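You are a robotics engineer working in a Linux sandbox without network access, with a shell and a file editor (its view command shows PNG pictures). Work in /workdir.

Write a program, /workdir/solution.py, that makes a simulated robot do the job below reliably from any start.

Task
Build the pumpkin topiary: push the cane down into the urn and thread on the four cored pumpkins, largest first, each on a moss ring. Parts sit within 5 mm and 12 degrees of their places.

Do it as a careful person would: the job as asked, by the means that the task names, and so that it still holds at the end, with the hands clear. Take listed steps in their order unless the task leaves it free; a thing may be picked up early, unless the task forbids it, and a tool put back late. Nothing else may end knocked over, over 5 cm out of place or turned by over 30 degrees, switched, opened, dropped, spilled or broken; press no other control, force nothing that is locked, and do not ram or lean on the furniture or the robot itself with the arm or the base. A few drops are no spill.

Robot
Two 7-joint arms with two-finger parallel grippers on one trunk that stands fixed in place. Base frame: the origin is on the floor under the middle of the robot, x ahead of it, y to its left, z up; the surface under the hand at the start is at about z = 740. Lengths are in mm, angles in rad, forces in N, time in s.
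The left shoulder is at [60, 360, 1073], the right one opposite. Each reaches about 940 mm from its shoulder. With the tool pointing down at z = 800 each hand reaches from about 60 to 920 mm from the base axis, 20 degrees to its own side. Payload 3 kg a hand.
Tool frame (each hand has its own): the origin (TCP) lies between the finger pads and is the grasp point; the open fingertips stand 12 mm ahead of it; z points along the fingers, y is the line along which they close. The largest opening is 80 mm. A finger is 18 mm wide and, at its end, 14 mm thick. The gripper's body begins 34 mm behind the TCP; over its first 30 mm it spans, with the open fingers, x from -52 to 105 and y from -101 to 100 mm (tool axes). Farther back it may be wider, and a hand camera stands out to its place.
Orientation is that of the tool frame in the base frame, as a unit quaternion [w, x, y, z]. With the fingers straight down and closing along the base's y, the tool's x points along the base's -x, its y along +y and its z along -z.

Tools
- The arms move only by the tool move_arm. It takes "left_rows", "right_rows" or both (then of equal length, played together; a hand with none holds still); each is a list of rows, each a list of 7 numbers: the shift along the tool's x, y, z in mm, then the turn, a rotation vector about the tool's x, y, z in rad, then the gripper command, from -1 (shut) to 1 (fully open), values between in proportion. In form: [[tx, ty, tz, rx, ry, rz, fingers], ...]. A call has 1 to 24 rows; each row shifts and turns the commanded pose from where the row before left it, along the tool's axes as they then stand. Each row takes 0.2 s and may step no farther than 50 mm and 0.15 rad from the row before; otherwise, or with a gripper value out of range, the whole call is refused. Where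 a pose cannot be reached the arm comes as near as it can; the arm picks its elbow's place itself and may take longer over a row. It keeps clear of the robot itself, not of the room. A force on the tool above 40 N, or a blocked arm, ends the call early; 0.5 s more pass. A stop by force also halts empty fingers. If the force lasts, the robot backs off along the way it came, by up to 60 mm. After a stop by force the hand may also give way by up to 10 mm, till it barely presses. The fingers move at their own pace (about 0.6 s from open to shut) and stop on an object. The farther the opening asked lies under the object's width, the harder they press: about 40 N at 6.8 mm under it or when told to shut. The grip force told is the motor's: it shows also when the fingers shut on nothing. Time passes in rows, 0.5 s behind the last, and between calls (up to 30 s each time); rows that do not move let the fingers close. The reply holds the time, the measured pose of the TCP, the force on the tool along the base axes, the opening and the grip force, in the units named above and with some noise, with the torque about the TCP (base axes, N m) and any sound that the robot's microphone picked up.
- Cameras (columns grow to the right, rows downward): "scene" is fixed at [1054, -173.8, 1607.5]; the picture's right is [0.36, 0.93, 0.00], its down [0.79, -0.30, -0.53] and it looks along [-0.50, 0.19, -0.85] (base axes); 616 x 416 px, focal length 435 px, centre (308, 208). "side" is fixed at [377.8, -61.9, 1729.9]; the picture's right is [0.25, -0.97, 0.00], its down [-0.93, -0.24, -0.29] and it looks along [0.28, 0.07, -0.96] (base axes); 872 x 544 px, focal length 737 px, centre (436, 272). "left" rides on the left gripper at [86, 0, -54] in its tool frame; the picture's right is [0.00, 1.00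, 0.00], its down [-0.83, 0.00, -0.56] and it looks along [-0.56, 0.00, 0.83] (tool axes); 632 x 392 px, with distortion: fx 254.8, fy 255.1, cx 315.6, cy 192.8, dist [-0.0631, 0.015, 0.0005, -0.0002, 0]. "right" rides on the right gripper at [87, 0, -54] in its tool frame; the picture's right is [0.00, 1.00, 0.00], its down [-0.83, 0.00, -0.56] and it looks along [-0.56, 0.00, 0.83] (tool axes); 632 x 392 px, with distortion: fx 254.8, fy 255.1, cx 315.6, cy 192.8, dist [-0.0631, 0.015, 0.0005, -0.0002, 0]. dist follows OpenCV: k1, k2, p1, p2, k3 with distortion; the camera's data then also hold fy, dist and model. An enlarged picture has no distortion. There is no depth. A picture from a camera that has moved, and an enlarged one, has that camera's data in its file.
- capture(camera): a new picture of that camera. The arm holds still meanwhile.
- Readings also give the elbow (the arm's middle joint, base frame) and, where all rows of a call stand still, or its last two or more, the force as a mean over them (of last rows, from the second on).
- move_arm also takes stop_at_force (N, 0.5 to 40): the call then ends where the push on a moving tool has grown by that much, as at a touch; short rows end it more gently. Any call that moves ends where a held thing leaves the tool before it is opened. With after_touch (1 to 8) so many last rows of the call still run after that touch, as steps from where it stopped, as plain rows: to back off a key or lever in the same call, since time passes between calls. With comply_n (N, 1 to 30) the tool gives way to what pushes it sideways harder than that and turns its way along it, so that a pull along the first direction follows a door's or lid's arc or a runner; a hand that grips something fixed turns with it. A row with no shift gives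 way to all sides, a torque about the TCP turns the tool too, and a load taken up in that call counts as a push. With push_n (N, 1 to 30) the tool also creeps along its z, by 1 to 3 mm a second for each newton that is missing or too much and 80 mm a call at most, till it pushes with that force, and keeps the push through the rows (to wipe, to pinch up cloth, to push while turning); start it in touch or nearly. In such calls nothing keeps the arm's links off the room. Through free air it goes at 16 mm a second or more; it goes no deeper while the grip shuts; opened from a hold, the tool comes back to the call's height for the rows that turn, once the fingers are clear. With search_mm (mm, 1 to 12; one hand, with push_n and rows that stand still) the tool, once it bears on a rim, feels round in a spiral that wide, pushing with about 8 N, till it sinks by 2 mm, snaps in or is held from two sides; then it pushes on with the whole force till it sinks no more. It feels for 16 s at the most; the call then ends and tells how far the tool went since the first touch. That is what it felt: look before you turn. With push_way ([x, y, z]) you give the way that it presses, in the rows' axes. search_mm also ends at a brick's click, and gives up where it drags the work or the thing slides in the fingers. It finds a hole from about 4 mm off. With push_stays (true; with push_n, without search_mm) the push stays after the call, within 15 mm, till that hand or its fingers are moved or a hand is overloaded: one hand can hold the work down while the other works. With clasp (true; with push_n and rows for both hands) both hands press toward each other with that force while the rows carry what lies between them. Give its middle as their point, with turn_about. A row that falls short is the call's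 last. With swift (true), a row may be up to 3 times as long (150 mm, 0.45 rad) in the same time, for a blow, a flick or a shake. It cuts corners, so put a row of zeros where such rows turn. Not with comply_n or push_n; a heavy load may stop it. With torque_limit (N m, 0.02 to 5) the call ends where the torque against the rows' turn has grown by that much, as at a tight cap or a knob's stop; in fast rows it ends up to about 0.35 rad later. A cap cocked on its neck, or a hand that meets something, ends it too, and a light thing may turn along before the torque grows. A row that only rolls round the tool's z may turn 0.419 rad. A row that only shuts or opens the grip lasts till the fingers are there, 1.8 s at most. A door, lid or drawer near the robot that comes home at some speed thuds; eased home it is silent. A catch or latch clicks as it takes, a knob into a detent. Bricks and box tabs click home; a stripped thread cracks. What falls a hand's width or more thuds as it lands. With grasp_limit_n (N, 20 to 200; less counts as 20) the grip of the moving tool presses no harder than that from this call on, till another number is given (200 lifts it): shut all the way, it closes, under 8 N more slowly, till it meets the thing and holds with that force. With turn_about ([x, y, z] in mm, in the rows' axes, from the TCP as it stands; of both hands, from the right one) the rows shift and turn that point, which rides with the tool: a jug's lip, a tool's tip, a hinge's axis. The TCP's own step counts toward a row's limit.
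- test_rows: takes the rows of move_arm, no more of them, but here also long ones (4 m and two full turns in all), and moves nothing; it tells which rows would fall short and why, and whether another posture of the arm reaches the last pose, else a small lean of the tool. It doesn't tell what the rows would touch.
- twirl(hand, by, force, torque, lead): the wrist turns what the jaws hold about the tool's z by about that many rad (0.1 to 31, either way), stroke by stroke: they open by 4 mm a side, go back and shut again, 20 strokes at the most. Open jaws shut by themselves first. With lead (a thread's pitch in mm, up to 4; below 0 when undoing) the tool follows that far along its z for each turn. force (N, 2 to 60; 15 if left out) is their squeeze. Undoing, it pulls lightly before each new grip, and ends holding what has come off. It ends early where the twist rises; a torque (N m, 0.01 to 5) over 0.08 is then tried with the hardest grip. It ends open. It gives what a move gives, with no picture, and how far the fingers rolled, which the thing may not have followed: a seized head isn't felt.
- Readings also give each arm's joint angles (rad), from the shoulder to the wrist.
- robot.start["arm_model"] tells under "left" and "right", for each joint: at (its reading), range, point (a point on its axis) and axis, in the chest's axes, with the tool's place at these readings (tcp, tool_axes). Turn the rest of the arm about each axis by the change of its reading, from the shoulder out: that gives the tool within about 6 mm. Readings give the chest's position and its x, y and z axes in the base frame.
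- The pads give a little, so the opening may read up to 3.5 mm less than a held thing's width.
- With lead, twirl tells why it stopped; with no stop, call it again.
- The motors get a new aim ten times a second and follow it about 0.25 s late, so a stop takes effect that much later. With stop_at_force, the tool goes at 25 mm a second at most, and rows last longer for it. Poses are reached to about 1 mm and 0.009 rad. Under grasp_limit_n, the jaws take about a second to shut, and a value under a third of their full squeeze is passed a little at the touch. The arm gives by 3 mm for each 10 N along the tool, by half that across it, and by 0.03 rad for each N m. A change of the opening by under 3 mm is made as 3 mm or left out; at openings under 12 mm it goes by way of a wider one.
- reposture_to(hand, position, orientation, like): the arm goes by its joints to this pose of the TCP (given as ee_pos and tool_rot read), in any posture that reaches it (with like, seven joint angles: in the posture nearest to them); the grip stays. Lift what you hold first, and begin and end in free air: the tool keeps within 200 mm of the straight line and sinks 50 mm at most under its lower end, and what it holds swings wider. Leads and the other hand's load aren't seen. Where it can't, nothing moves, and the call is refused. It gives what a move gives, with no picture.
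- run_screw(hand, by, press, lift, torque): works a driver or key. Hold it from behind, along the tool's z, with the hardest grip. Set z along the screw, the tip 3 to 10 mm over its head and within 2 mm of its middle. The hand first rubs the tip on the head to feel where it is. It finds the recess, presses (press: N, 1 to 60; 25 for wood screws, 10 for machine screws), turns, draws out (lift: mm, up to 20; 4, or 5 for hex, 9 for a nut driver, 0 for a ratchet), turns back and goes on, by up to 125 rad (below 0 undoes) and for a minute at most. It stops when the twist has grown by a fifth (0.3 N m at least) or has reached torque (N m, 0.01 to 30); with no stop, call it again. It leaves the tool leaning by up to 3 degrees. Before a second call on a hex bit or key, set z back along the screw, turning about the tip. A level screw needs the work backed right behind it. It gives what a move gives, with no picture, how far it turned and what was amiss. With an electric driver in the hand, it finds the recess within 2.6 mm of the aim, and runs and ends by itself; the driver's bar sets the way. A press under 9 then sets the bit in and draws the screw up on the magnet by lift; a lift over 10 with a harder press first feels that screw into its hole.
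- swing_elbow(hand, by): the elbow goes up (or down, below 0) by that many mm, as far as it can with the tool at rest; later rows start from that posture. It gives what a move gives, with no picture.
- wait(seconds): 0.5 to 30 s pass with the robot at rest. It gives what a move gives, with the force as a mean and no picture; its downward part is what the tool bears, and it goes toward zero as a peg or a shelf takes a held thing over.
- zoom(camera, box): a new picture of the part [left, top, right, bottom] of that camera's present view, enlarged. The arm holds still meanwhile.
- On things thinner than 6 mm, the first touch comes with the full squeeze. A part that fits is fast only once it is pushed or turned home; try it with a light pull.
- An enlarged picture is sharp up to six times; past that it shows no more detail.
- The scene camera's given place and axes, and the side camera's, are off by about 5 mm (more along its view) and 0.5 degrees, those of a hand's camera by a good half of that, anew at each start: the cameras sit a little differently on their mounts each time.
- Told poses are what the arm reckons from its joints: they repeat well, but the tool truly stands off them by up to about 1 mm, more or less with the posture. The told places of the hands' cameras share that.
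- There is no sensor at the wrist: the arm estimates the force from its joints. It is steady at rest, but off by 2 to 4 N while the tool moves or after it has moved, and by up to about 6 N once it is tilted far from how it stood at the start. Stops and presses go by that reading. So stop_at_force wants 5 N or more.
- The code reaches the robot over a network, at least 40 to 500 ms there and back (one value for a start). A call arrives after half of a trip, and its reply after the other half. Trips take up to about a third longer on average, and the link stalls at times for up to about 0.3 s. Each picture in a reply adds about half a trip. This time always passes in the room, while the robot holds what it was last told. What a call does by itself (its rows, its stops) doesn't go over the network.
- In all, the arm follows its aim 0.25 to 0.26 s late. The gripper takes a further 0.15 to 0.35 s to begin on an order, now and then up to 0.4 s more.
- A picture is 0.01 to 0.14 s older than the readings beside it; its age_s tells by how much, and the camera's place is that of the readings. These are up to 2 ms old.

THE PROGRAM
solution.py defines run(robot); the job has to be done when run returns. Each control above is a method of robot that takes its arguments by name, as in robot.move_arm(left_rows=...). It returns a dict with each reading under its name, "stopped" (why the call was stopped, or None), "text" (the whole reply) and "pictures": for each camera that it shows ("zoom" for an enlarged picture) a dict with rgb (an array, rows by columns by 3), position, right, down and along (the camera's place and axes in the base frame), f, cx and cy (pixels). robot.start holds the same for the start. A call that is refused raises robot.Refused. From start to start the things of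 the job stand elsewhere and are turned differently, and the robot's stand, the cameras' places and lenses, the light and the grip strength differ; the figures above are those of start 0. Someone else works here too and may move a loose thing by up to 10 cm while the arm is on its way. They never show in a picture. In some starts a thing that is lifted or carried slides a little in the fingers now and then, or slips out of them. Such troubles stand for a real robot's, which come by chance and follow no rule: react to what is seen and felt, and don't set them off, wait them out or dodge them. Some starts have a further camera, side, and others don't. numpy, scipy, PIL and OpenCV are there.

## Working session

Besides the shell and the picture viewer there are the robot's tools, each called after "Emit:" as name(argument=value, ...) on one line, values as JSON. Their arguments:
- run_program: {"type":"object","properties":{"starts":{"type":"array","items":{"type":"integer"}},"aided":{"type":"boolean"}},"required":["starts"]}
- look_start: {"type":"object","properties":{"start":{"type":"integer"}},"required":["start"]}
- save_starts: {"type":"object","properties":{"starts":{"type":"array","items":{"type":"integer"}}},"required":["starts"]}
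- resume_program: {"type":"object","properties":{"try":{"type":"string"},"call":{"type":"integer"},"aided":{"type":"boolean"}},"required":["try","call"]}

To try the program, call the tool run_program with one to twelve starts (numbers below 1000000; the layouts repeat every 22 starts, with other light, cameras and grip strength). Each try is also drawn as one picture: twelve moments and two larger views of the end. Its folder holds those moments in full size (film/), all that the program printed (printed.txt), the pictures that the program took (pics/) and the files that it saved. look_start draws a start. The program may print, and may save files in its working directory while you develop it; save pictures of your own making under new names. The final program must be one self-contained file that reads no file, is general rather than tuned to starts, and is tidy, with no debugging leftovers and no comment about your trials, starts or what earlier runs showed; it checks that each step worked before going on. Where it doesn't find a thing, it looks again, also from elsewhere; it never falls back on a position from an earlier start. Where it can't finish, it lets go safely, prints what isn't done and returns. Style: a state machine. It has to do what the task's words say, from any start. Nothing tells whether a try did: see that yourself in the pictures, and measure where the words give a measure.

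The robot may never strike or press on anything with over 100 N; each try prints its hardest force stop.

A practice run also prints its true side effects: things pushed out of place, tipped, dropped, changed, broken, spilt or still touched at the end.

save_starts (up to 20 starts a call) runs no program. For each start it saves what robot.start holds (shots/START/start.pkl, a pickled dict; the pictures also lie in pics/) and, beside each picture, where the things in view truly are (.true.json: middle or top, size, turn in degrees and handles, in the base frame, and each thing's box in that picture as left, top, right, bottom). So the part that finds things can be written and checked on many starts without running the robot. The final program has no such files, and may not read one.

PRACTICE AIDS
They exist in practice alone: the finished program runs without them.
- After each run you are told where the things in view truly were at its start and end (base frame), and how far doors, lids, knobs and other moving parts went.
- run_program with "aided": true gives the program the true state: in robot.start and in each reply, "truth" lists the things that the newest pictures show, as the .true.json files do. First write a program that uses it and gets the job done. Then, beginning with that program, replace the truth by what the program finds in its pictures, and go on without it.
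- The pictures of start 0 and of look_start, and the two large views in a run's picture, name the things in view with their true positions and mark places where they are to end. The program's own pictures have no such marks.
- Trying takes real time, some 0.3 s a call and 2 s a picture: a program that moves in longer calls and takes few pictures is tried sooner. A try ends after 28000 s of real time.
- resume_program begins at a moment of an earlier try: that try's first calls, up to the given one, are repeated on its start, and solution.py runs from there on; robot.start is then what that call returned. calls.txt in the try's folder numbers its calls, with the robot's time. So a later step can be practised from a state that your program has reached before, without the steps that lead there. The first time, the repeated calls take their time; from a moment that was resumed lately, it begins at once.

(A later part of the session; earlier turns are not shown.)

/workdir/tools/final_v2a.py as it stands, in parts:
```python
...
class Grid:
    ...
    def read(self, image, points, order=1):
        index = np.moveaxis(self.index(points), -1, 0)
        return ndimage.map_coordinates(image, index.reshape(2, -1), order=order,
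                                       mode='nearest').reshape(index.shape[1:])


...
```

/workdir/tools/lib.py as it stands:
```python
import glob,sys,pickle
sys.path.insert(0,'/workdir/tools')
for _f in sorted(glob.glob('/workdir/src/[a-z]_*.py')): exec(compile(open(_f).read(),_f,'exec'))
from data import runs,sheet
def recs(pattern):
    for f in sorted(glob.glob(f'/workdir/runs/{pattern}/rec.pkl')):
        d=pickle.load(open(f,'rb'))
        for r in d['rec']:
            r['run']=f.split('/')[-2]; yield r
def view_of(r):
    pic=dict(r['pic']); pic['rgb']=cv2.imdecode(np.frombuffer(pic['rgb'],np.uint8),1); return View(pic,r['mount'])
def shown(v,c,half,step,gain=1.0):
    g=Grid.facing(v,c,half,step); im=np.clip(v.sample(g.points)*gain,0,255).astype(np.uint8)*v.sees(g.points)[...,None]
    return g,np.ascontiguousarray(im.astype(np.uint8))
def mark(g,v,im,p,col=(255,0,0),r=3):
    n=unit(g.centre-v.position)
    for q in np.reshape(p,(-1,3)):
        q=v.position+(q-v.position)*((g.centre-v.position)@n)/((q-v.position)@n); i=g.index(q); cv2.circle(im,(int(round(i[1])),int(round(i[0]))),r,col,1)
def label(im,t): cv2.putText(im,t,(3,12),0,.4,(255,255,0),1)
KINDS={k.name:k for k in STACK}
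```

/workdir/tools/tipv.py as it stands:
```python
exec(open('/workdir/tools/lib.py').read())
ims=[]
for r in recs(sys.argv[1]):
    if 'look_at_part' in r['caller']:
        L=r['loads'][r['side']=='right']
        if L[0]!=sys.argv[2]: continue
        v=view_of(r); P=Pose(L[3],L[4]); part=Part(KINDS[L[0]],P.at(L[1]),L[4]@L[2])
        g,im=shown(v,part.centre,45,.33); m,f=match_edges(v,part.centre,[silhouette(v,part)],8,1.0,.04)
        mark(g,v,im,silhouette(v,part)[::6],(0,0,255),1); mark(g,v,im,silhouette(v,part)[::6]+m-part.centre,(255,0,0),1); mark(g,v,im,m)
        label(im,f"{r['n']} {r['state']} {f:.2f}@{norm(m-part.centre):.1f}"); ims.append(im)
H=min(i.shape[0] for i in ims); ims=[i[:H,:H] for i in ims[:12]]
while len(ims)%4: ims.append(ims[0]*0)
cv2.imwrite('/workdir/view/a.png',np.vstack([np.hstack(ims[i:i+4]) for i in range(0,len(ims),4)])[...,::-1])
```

```bash
cd /workdir; grep -H "TROUBLE" runs/033_start*/log.txt | cut -c10-200; grep -h "   call" runs/033_start*/log.txt | sed 's/call [0-9]* //; s/in row [0-9]*//; s/\[[-0-9., ]*\] \[[-0-9., ]*\]$//' | cut -c1-130 | sort | uniq -c | sort -rn | head -20; grep -A2 "no longer" runs/033_start{2012,2016,2023}/log.txt | cut -c1-100 >/dev/null; for s in 2012 2016 2023; do grep -B3 -A6 "no longer" runs/033_start$s/log.txt | grep "examine\|TROUB" | cut -c1-170; grep examine runs/033_start$s/log.txt | cut -c1-140 | head -9; done
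```

```text
start2012/log.txt:252 approach_part TROUBLE the medium pumpkin is no longer where it was ['0.07@11.9'] 
start2014/log.txt:219 aim_part TROUBLE the left hand lost what it held [] 
start2014/log.txt:280 pick TROUBLE the left hand lost what it held ['0.63@0.7'] 
start2015/log.txt:235 pick TROUBLE the left hand lost what it held ['0.62@0.5'] 
start2016/log.txt:334 approach_part TROUBLE the small pumpkin is no longer where it was ['0.00@11.9'] 
start2017/log.txt:199 set_down TROUBLE the right hand lost what it held [] 
start2017/log.txt:230 pick TROUBLE the right hand lost what it held ['0.85@1.1'] 
start2017/log.txt:384 aim_part TROUBLE the left hand lost what it held [] 
start2017/log.txt:435 aim_part TROUBLE the left hand lost what it held [] 
start2021/log.txt:148 pick TROUBLE the right hand lost what it held ['0.77@1.0'] 
start2021/log.txt:307 aim_part TROUBLE the right hand lost what it held [] 
start2022/log.txt:233 aim_part TROUBLE the large pumpkin has tipped in the fingers ['0.92@0.4', '0.80@2.0', 'pat0.25@2.3', 'pat0.24@3.8'] 
start2023/log.txt:340 approach_part TROUBLE the stemmed pumpkin is no longer where it was ['0.10@9.3'] 
      3    right stopped  (right hand): the held thing left the tool; the commanded pose is now the [] 
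      3    left stopped  (left hand): the held thing left the tool; the commanded pose is now the  ['heard: thud'] 
      2    left stopped  (left hand): the held thing left the tool; the commanded pose is now the  [] 
      2    left stopped  (left hand): the force on the tool changed by as much as was asked; the c [] 
      1    right stopped  (right hand): the held thing left the tool; the commanded pose is now the ['heard: thud'] 
      1    left stopped  (left hand): the force on the tool changed by as much as was asked; the  [] 
248 examine t=485 cpu=0.4 ('me', ([681. , 237.7, 769.5]), '->', 'me', ([679.9, 242.3, 769.5]), 0, True)
252 approach_part TROUBLE the medium pumpkin is no longer where it was ['0.07@11.9'] 
274 examine t=539 cpu=0.4 ('me', ([679.9, 242.3, 769.5]), '->', 'me', ([680.2, 156.4, 767. ]), 0, False)
281 examine t=545 cpu=0.3 ('me', ([680.2, 156.4, 767. ]), '->', 'me', ([679.6, 155.9, 769.5]), 0, True)
69 examine t=113 cpu=0.3 ('mo', ([749.1, 293.5, 758. ]), '->', 'mo', ([749.4, 294.3, 759.5]), 0, True)
74 examine t=119 cpu=0.2 ('mo', ([742.6, 194. , 758. ]), '->', 'mo', ([743.3, 194.3, 759.5]), 0, True)
78 examine t=132 cpu=0.3 ('mo', ([724.3,  -4.4, 758. ]), '->', 'mo', ([724.5,  -3.8, 759.5]), 0, True)
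84 examine t=140 cpu=0.2 ('mo', ([582.2, -79.1, 758. ]), '->', 'mo', ([581.8, -78.3, 759.5]), 0, True)
88 examine t=146 cpu=0.3 ('la', ([ 735.2, -106.3,  767. ]), '->', 'la', ([ 732.3, -104.7,  771.5]), 0, True)
92 examine t=156 cpu=0.4 ('sm', ([575.3, 283.3, 767. ]), '->', 'sm', ([575.9, 283.5, 767.5]), 0, True)
97 examine t=166 cpu=0.7 ('st', ([ 816.9, -108.5,  767. ]), '->', 'st', ([ 818.7, -108.3,  766. ]), 0, True)
102 examine t=182 cpu=1.1 ('me', ([845.5, 253.4, 767. ]), '->', 'me', ([850.9, 257.4, 764.7]), 39, False)
248 examine t=485 cpu=0.4 ('me', ([681. , 237.7, 769.5]), '->', 'me', ([679.9, 242.3, 769.5]), 0, True)
334 approach_part TROUBLE the small pumpkin is no longer where it was ['0.00@11.9'] 
357 examine t=614 cpu=0.3 ('sm', ([578.1, 303.9, 767.5]), '->', 'st', ([797.9,  92.2, 767. ]), 0, False)
364 examine t=619 cpu=0.6 ('sm', ([674. , 321.1, 767. ]), '->', 'sm', ([674.6, 321.9, 767.5]), 0, True)
68 examine t=92 cpu=0.2 ('mo', ([797. , 357.4, 758. ]), '->', 'mo', ([797.1, 357.5, 759.5]), 0, True)
73 examine t=101 cpu=0.2 ('mo', ([ 594.1, -100.4,  758. ]), '->', 'mo', ([ 593.5, -100.5,  759.5]), 0, True)
78 examine t=110 cpu=0.3 ('mo', ([652. , 279.2, 758. ]), '->', 'mo', ([651.9, 279.9, 759.5]), 0, True)
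84 examine t=120 cpu=0.2 ('mo', ([601.7, -37. , 758. ]), '->', 'mo', ([601.4, -36.9, 759.5]), 0, True)
90 examine t=177 cpu=1.2 ('la', ([851.4, -88.6, 767. ]), '->', 'la', ([851.7, -90.4, 765. ]), 35, False)
113 examine t=185 cpu=0.4 ('sm', ([578.2, 303.3, 767. ]), '->', 'sm', ([578.1, 303.9, 767.5]), 0, True)
117 examine t=190 cpu=0.6 ('st', ([731.6,  21.2, 767. ]), '->', 'st', ([730.9,  20.5, 766. ]), 0, True)
121 examine t=196 cpu=0.4 ('me', ([778.7, 206.7, 767. ]), '->', 'me', ([777.8, 208. , 769.5]), 0, True)
125 examine t=213 cpu=0.7 ('me', ([631. , 537.8, 767. ]), '->', 'me', ([777.8, 208. , 769.5]), 0, True)
340 approach_part TROUBLE the stemmed pumpkin is no longer where it was ['0.10@9.3'] 
363 examine t=586 cpu=0.2 ('st', ([ 658.4, -110. ,  766. ]), '->', 'st', ([706. , -49.9, 767. ]), 0, False)
369 examine t=591 cpu=0.5 ('st', ([706. , -49.9, 767. ]), '->', 'st', ([706.5, -49.6, 766. ]), 0, True)
68 examine t=78 cpu=0.2 ('mo', ([ 637.7, -258.6,  758. ]), '->', 'mo', ([ 638.5, -258.6,  759.5]), 0, True)
72 examine t=85 cpu=0.2 ('mo', ([731.2, 193.2, 758. ]), '->', 'mo', ([731.9, 191.9, 759.5]), 0, True)
77 examine t=90 cpu=0.2 ('mo', ([571.4, 182. , 758. ]), '->', 'mo', ([571.7, 182.3, 759.5]), 0, True)
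81 examine t=95 cpu=0.2 ('mo', ([690.1,  34.4, 758. ]), '->', 'mo', ([691. ,  33.9, 759.5]), 0, True)
85 examine t=105 cpu=0.5 ('la', ([ 760.1, -224.1,  767. ]), '->', 'la', ([ 758.2, -223.4,  771.5]), 0, True)
91 examine t=115 cpu=0.5 ('sm', ([829.3, 197.2, 767. ]), '->', 'sm', ([831. , 196.1, 767.5]), 0, True)
96 examine t=125 cpu=0.6 ('st', ([ 657.8, -110. ,  767. ]), '->', 'st', ([ 658.4, -110. ,  766. ]), 0, True)
102 examine t=134 cpu=0.5 ('me', ([818.2,  65.5, 767. ]), '->', 'me', ([817.2,  65. , 769.5]), 0, True)
363 examine t=586 cpu=0.2 ('st', ([ 658.4, -110. ,  766. ]), '->', 'st', ([706. , -49.9, 767. ]), 0, False)
```

View /workdir/runs/033_start2017/film.png

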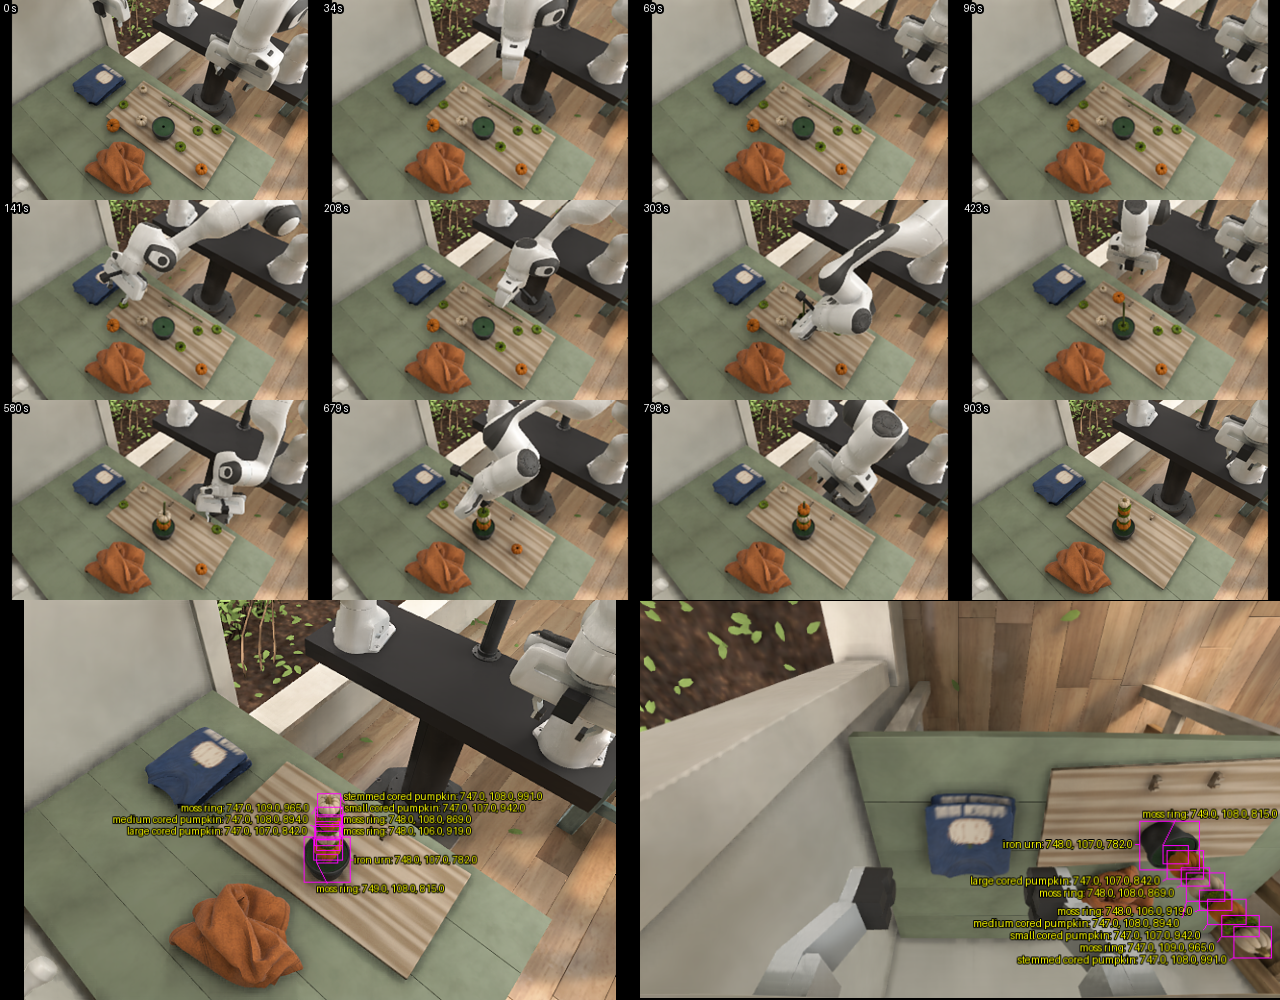

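```bash
cd /workdir && python3 tools/tipv.py 033_start2022 "large pumpkin"; grep -h -o "pat[0-9.]*@[0-9.]*" runs/033_start*/log.txt | cut -c4-7 | sort -n | head -20 | tr '\n' ' '
```

```text
0.24 0.25 0.72 0.73 0.73 0.74 0.75 0.75 0.75 0.75 0.76 0.76 0.77 0.77 0.77 0.77 0.78 0.78 0.78 0.79 
```

View /workdir/view/a.png

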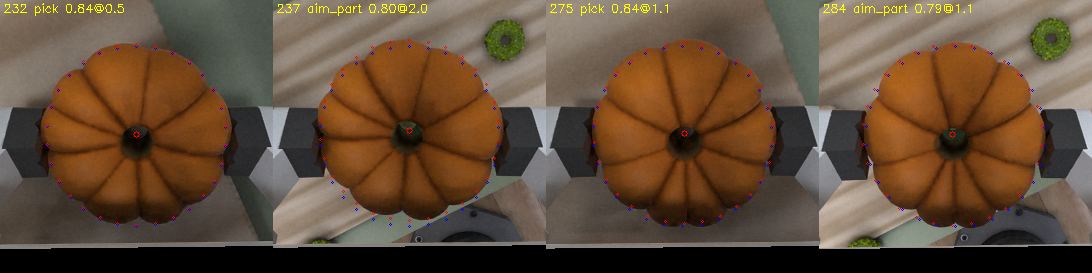

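```bash
cd /workdir && python3 tools/build.py && cmp solution.py tools/final_v2a.py && (python3 -m pyflakes solution.py 2>&1 | head); python3 - <<'E'
import ast,re
src=open('/workdir/solution.py').read(); t=ast.parse(src)
names=set()
for n in ast.walk(t):
    if isinstance(n,(ast.FunctionDef,ast.ClassDef)): names.add(n.name)
    if isinstance(n,ast.Name) and isinstance(n.ctx,ast.Store): names.add(n.id)
    if isinstance(n,ast.Attribute) and isinstance(n.ctx,ast.Store): names.add(n.attr)
    if isinstance(n,ast.alias): names.add((n.asname or n.name))
    if isinstance(n,ast.arg): names.add(n.arg)
print('used once:',[x for x in names if len(re.findall(r'\b'+re.escape(x)+r'\b',src))<2])
print(len(src.splitlines()),max(map(len,src.splitlines())), re.findall(r'open\(|truth|pickle|debug|TODO|sleep|start \d',src))
E
cat src/a_geom.py; sed -n 38,139p src/d_survey.py; cat src/e_cane.py
```

```text
python3.13: No module named pyflakes
used once: []
2188 120 []
"""Builds the pumpkin topiary: cane into the urn, then four pumpkins, each on a moss ring.

Lengths are in mm and in the base frame. The program is a state machine (class Job) on top of
three layers: finding things in pictures, planning collision-free grasps, and moving the arms.
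"""
import contextlib
import copy
import functools
import itertools
from dataclasses import dataclass

import cv2
import numpy as np
from scipy import ndimage, optimize, signal, spatial
from scipy.spatial.transform import Rotation

# ---------------------------------------------------------------------------------------------
# Sizes of the things
# ---------------------------------------------------------------------------------------------

TABLE_Z = 740.0
BOARD_Z = 752.0
BOARD_HALF = np.array([135.0, 260.0])
URN_RADIUS = 48.0
FOAM_RADIUS = 43.0
URN_RIM_Z = 812.0
FOAM_Z = 808.0
HOLE_Z = 806.5
CANE_LENGTH = 223.0
CANE_RADIUS = 4.0
CANE_TOP_Z = 990.5
SEAT_Z = (815.0, 842.0, 869.0, 894.0, 919.0, 942.0, 965.0, 986.0)

# From the board's middle: the cane's rests, the wall on the right and the bench on the left.
REST_AHEAD, REST_LEFT, REST_Z = -100.0, 62.0, 768.0
WALL_LEFT = -605.0
BENCH_LEFT = 520.0

# ---------------------------------------------------------------------------------------------
# Geometry and cameras
# ---------------------------------------------------------------------------------------------

UP = np.array([0.0, 0.0, 1.0])


def unit(v):
    v = np.asarray(v, float)
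    return v / np.maximum(np.linalg.norm(v, axis=-1, keepdims=True), 1e-12)


def norm(v):
    return float(np.linalg.norm(v))


def rotation(vector):
    return cv2.Rodrigues(np.asarray(vector, float))[0]


def rotation_vector(matrix):
    return Rotation.from_matrix(matrix).as_rotvec()


def about(axis, degrees):
    return rotation(np.eye(3)[axis] * np.radians(degrees))


def heading(v):
    return float(np.degrees(np.arctan2(v[1], v[0])))


def level(degrees):
    """The horizontal unit vector with this heading."""
    return about(2, degrees)[:, 0]


def angle_between(a, b):
    return float(np.degrees(np.arccos(np.clip(unit(a) @ unit(b), -1, 1))))


def tilting(axis):
    """The shortest turn that takes the vertical to this axis."""
    return rotation(unit(np.cross(UP, axis)) * np.radians(angle_between(UP, axis)))


def at_height(p, z):
    return np.array([p[0], p[1], z], float)


def crossing(origins, directions):
    """The point nearest to all these lines."""
    across = [np.eye(3) - np.outer(d, d) for d in unit(directions)]
    return np.linalg.lstsq(sum(across), sum(a @ o for a, o in zip(across, origins)), rcond=None)[0]


class View:
    """A picture with its camera. mount corrects the camera's told place (shift, then turn)."""

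    def __init__(self, picture, mount=np.zeros(6)):
        told = np.array([picture['right'], picture['down'], picture['along']], float).T
        told = Rotation.from_matrix(told).as_matrix()
        self.picture = picture
        self.position = np.array(picture['position'], float) + told @ mount[:3]
        self.axes = told @ rotation(mount[3:])
        self.focal = np.array([picture['f'], picture.get('fy', picture['f'])], float)
        self.centre = np.array([picture['cx'], picture['cy']], float)
        self.dist = np.array(picture.get('dist', np.zeros(5)), float)
        self.size = np.array(picture['rgb'].shape[1::-1])

    def pixels(self, points):
        local = (np.asarray(points, float) - self.position) @ self.axes
        flat = local[..., :2] / np.maximum(local[..., 2:], 1e-3)
        r2 = np.minimum((flat ** 2).sum(-1, keepdims=True), 4.0)
        return flat * (1 + r2 * (self.dist[0] + r2 * self.dist[1])) * self.focal + self.centre

    def sees(self, points, margin=0):
        uv = self.pixels(points)
        return ((uv >= margin) & (uv <= self.size - 1 - margin)).all(-1)

    def sample(self, points):
        """The colours seen at a two-dimensional array of points."""
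        uv = np.clip(self.pixels(points), -10, self.size + 10).astype(np.float32)
        return cv2.remap(self.picture['rgb'].astype(np.float32), uv[..., 0], uv[..., 1],
                         cv2.INTER_LINEAR, borderMode=cv2.BORDER_REPLICATE)

    def onto(self, points, origin, normal=UP):
        """Where the lines of sight through these points meet the plane through origin."""
        ways = points - self.position
        return self.position + ways * ((origin - self.position) @ normal / (ways @ normal))[..., None]


class Grid:
    """A rectangle of evenly spaced points in space, on which pictures are resampled."""

    def __init__(self, centre, half, step, axes=np.eye(3)[:2]):
        self.centre, self.step, self.axes = np.array(centre, float), step, np.array(axes, float)
        self.middle = np.round(np.broadcast_to(half, 2) / step).astype(int)
        self.shape = tuple(2 * self.middle + 1)
        self.points = self.point(np.moveaxis(np.indices(self.shape), 0, -1))

    @classmethod
    def facing(cls, view, centre, half, step):
        """A grid square to the line of sight, so that balls look round on it."""
        sight = unit(centre - view.position)
        right = unit(np.cross(view.axes[:, 1], sight))
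        return cls(centre, half, step, [np.cross(sight, right), right])

    def point(self, index):
        return self.centre + ((np.asarray(index) - self.middle) * self.step) @ self.axes

    def index(self, points):
        return (np.asarray(points) - self.centre) @ self.axes.T / self.step + self.middle

    def read(self, image, points, order=1):
        index = np.moveaxis(self.index(points), -1, 0)
        return ndimage.map_coordinates(image, index.reshape(2, -1), order=order,
                                       mode='nearest').reshape(index.shape[1:])


            window = ndimage.find_objects(seen.astype(int))[0]
            colours = log_colours(view.sample(grid.points[window]), 0.7)
            best[window] = np.maximum(best[window], measure(*colours) * seen[window])
    return best


def peaks(grid, image, least, apart):
    """The points where the image peaks above least, highest first."""
    top = (image == ndimage.maximum_filter(image, round(2 * apart / grid.step))) & (image > least)
    found = []
    for point in grid.point(np.argwhere(top)[np.argsort(-image[top])]):
        if all(norm(point - other) > apart for other in found):
            found.append(point)
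    return found


def find_board(views):
    """The board, as the rectangle that is redder than the table all along its edge; or None."""
    grid = table_grid(BOARD_Z, 2.0)
    maps = [(log_colours(view.sample(grid.points), 1.0)[1], view.sees(grid.points, 2)) for view in views]
    run = np.linspace(-0.95, 0.95, 30)
    rim = np.concatenate([np.stack(pair, -1) for s in (-1, 1) for pair in ((run, s + 0 * run), (s + 0 * run, run))])
    out = np.where(np.abs(rim) == 1, rim, 0)

    def contrast(x, gap):
        board, total, count = Board(at_height(x, BOARD_Z), x[2]), 0.0, 0
        inner, outer = (board.place(*(rim * BOARD_HALF + side * gap * out).T) for side in (-1, 1))
        for redness, seen in maps:
            both = grid.read(seen, inner, 0) & grid.read(seen, outer, 0)
            total += (np.clip(grid.read(redness, inner) - grid.read(redness, outer), -0.1, 0.15) * both).sum()
            count += both.sum()
        return total / max(count, len(rim))

    trials = [(x, y, 0) for x in range(640, 821, 20) for y in range(-160, 261, 20)]
    x = max(trials, key=lambda x: contrast(x, 22))
    for gap in (20, 8, 3):
        x = optimize.minimize(lambda x: -contrast(x, gap), x, method='Nelder-Mead', options=dict(
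            initial_simplex=x + np.r_[np.zeros((1, 3)), np.diag([gap, gap, gap / 5])], xatol=0.2, fatol=1e-3)).x
    return Board(at_height(x, BOARD_Z), x[2]) if contrast(x, 6) > 0.06 else None


def find_urns(views, board):
    """Places that look like the urn's round, dark green foam, the likeliest first."""
    grid = table_grid(FOAM_Z, 2.0)
    foam = table_map(views, grid, lambda bright, redness, yellowness:
                     ramp(redness, -0.12, -0.25) * ramp(yellowness, 0.0, 0.15) * ramp(yellowness, 0.8, 0.6))
    share = cv2.filter2D(foam, -1, disc(40 / grid.step) / disc(40 / grid.step).sum())
    return peaks(grid, share * (board.inset(grid.points) > -150), 0.25, 60)


def pale_texture(bright, redness, yellowness):
    """High where edges run in all directions on a pale ground, unlike the board's grain."""
    vivid = (np.abs(redness - 0.08) > 0.27) | (np.abs(yellowness - 0.17) > 0.27) | (bright < np.median(bright) - 0.6)
    pale = cv2.dilate(cv2.morphologyEx(vivid.astype(np.uint8), cv2.MORPH_OPEN, disc(3)), disc(4)) == 0
    down, across = np.gradient(bright)
    scale = pale / np.maximum(np.hypot(down, across), 0.08)
    a, b, c = (blur(product * scale ** 2, 11) for product in (down * down, down * across, across * across))
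    return np.sqrt(np.maximum((a + c) / 2 - np.hypot((a - c) / 2, b), 0))


def sighted_part(view, guess, colour):
    """The part near guess as far as one picture tells it, taken to lie level; or None."""
    outline = trace_outline(view, guess, colour)
    if outline is None:
        return None
    centre = view.onto(outline.middle, at_height(guess, BOARD_Z + (6 if colour == 'green' else 15)))
    reach = outline.normals @ (view.position - centre)
    radius = (reach + reach[(outline.normals @ outline.normals.T).argmin(0)]).max() / 2
    kind = min((k for k in STACK if k.colour == colour), key=lambda k: abs(k.radius + 0.7 - radius))
    return Part(kind, centre, UP, measured=False) if abs(kind.radius + 0.7 - radius) < 3.5 else None


def find_parts(views, board):
    """The rings and pumpkins that these pictures show on the table, the surest first."""
    grid = table_grid(BOARD_Z + 14, 1.0)
    on_table = board.near(grid.points)
    parts = []
    for colour in ('green', 'orange', 'white'):
        if colour == 'white':
            spots = peaks(grid, table_map(views, grid, pale_texture) * on_table, 0.12, 25)[:14]
        else:
            share = table_map(views, grid, lambda bright, *hues: blur(colour_share(colour, *hues), 10))
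            spots = peaks(grid, share * on_table, 0.35, 25)[:10]
        for spot in spots:
            steepest = sorted((v for v in views if v.sees(spot, 30)), key=lambda v: norm(v.position - spot))
            sighted = (sighted_part(view, spot, colour) for view in steepest[:4])
            part = next((p for p in sighted if p), None)
            if part and all(norm(part.centre - other.centre) > 25 for other in parts):
                parts.append(part)
    return parts


def cloth_heights(views, board, parts, grid):
    """How high the orange and blue cloth beside the board may reach, on this grid."""
    cloth = table_map(views, grid, lambda bright, redness, yellowness: (redness > 0.38) | (yellowness < -0.15)) > 0
    cloth &= board.near(grid.points) & (board.inset(grid.points) < 0) & (board.local(grid.points)[..., 0] > -150)
    for part in parts:
        cloth &= np.linalg.norm((grid.points - part.centre)[..., :2], axis=-1) > part.kind.radius + 12
    cloth = cv2.morphologyEx(ndimage.binary_fill_holes(cloth).astype(np.uint8), cv2.MORPH_OPEN, disc(14 / grid.step))
    return TABLE_Z + cloth * np.minimum(28 + 0.7 * grid.step * ndimage.distance_transform_edt(cloth), 85)


# ---------------------------------------------------------------------------------------------
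# The cane
# ---------------------------------------------------------------------------------------------

def olive_share(redness, yellowness):
    """How surely each pixel has the cane's colour."""
    return (ramp(yellowness, 0.28, 0.4) * ramp(yellowness, 0.95, 0.75)
            * ramp(redness, 0.17, 0.07) * ramp(redness, -0.32, -0.2))


def length_miss(ends):
    return abs(norm(ends[1] - ends[0]) - CANE_LENGTH)


def find_lying_cane(views, board):
    """The two ends of a thin olive line of about the cane's length, taken to lie level; or None."""
    grid = table_grid(BOARD_Z + 10, 1.0)

    def measure(_, redness, yellowness):
        olive = olive_share(blur(redness, 1), blur(yellowness, 1)).astype(np.float32)
        return cv2.morphologyEx(olive, cv2.MORPH_TOPHAT, disc(9))

    traces = []
    for view in views:
        thin = (table_map([view], grid, measure) > 0.4) & board.near(grid.points)
        thin = cv2.erode(thin.astype(np.uint8), disc(1))
        found = cv2.HoughLinesP(thin, 1, np.pi / 360, 80, minLineLength=100, maxLineGap=14)
        lines = [] if found is None else [grid.point(line.reshape(2, 2)[:, ::-1]) for line in found]
        traces += [trace_cane(view, *ends, slack=8) for ends in sorted(lines, key=length_miss)[:8]]
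    return min((ends for ends in traces if ends is not None and length_miss(ends) < 75), key=length_miss, default=None)


def trace_cane(view, a, b, slack):
    """Points on the lines of sight to the ends of the cane that runs within slack of a and b.

    Where something hides an end, the point is the last of the cane that shows. None if no cane is there.
    """
    middle, along, reach = (a + b) / 2, unit(b - a), norm(b - a) / 2
    grid = Grid(middle, [reach + slack + 30, slack + 12], 0.4, [along, unit(np.cross(along, middle - view.position))])
    seen = view.sees(grid.points, 1)
    bright, redness, yellowness = log_colours(view.sample(grid.points), 1.2)
    edge = np.sqrt(sum(np.gradient(image, axis=1) ** 2 for image in (0.5 * bright, redness, yellowness)))
    edge = ndimage.maximum_filter1d(np.tanh(ndimage.uniform_filter1d(edge, 5, axis=0) / 0.04), 3, axis=1)
    radius = round(CANE_RADIUS / grid.step)
    olive = ndimage.uniform_filter1d(olive_share(redness, yellowness), 2 * radius - 1, axis=1)
    bar = np.minimum(np.roll(edge, radius, 1), np.roll(edge, -radius, 1)) * olive * seen

    rows = np.arange(grid.shape[0])
    share = (rows - grid.middle[0]) * grid.step / reach
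    core = rows[np.abs(share) < 1][::5]

    def columns(offsets, rows):
        aside = (offsets[..., :1] * (1 - share[rows]) + offsets[..., 1:] * (1 + share[rows])) / 2
        return grid.middle[1] + aside / grid.step

    offsets = np.zeros(2)
    for span, step in ((slack, 1.0), (1.0, 0.2)):
        steps = np.arange(-span, span + step / 2, step)
        trials = offsets + np.stack(np.meshgrid(steps, steps), -1).reshape(-1, 2)
        at = columns(trials, core)
        scores = ndimage.map_coordinates(blur(bar, 1.5), [np.broadcast_to(core, at.shape), at], order=1).mean(1)
        offsets = trials[scores.argmax()]

    def along_line(image, width):
        smooth = ndimage.uniform_filter1d(image, width, axis=1)
        return ndimage.map_coordinates(smooth, [rows, columns(offsets, rows)], order=1)

    sure = along_line(bar, 1) > 0.3
    if sure.sum() * grid.step < 0.6 * reach:
        return None
    hues = np.stack([along_line(redness, radius), along_line(yellowness, radius)], -1)
    like = ramp(np.linalg.norm(hues - np.median(hues[sure], axis=0), axis=1), 0.22, 0.1) * along_line(1.0 * seen, 1)
    total = np.r_[0, np.cumsum(like * (0.7 + 0.3 * ndimage.maximum_filter1d(sure, 25)) - 0.45)]
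    last = (total - np.minimum.accumulate(total)).argmax()
    first = total[:last + 1].argmin()
    ends = []
    for row, inward in ((first, along), (last - 1, -along)):
        end = grid.point([row, columns(offsets, [row])[0]])
        slant = np.radians(angle_between(along, end - view.position))
        ends.append(end + inward * (CANE_RADIUS - 0.6) * min(abs(1 / np.tan(slant)), 3))
    return np.array(ends)


def fit_cane(traces):
    """The cane's two ends from (view, traced ends) pairs taken from different sides; one view may miss an end."""
    eyes = np.array([view.position for view, _ in traces])
    planes = unit([np.cross(*(ends - view.position)) for view, ends in traces])
    along = np.linalg.svd(planes)[2][-1]
    along *= np.sign(along @ (traces[0][1][1] - traces[0][1][0]))
    base = np.linalg.lstsq(np.vstack([planes, along]), np.r_[(planes * eyes).sum(1), 0.0], rcond=None)[0]
    stops = np.array([[along @ crossing([base, view.position], [along, end - view.position]) for end in ends]
                      for view, ends in traces])
    stops = np.where(np.ptp(stops, axis=0) < 10, stops.mean(0), [stops[:, 0].min(), stops[:, 1].max()])
    return base + stops[:, None] * along


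def find_tip(view, guess):
    """The middle of the standing cane's chamfered top near guess, or None."""
    away = heading(guess - view.position)
    rim = circle(guess - UP, CANE_RADIUS, angles=np.linspace(away - 90, away + 90, 37))
    sides = [np.linspace(end, end - 12 * UP, 25) for end in rim[[0, -1]]]
    middle, fit = match_edges(view, guess, [circle(guess, CANE_RADIUS - 1), rim, rim, *sides], 22, 0.3, 0.06)
    return view.onto(middle, guess) if fit > 0.6 else None
```

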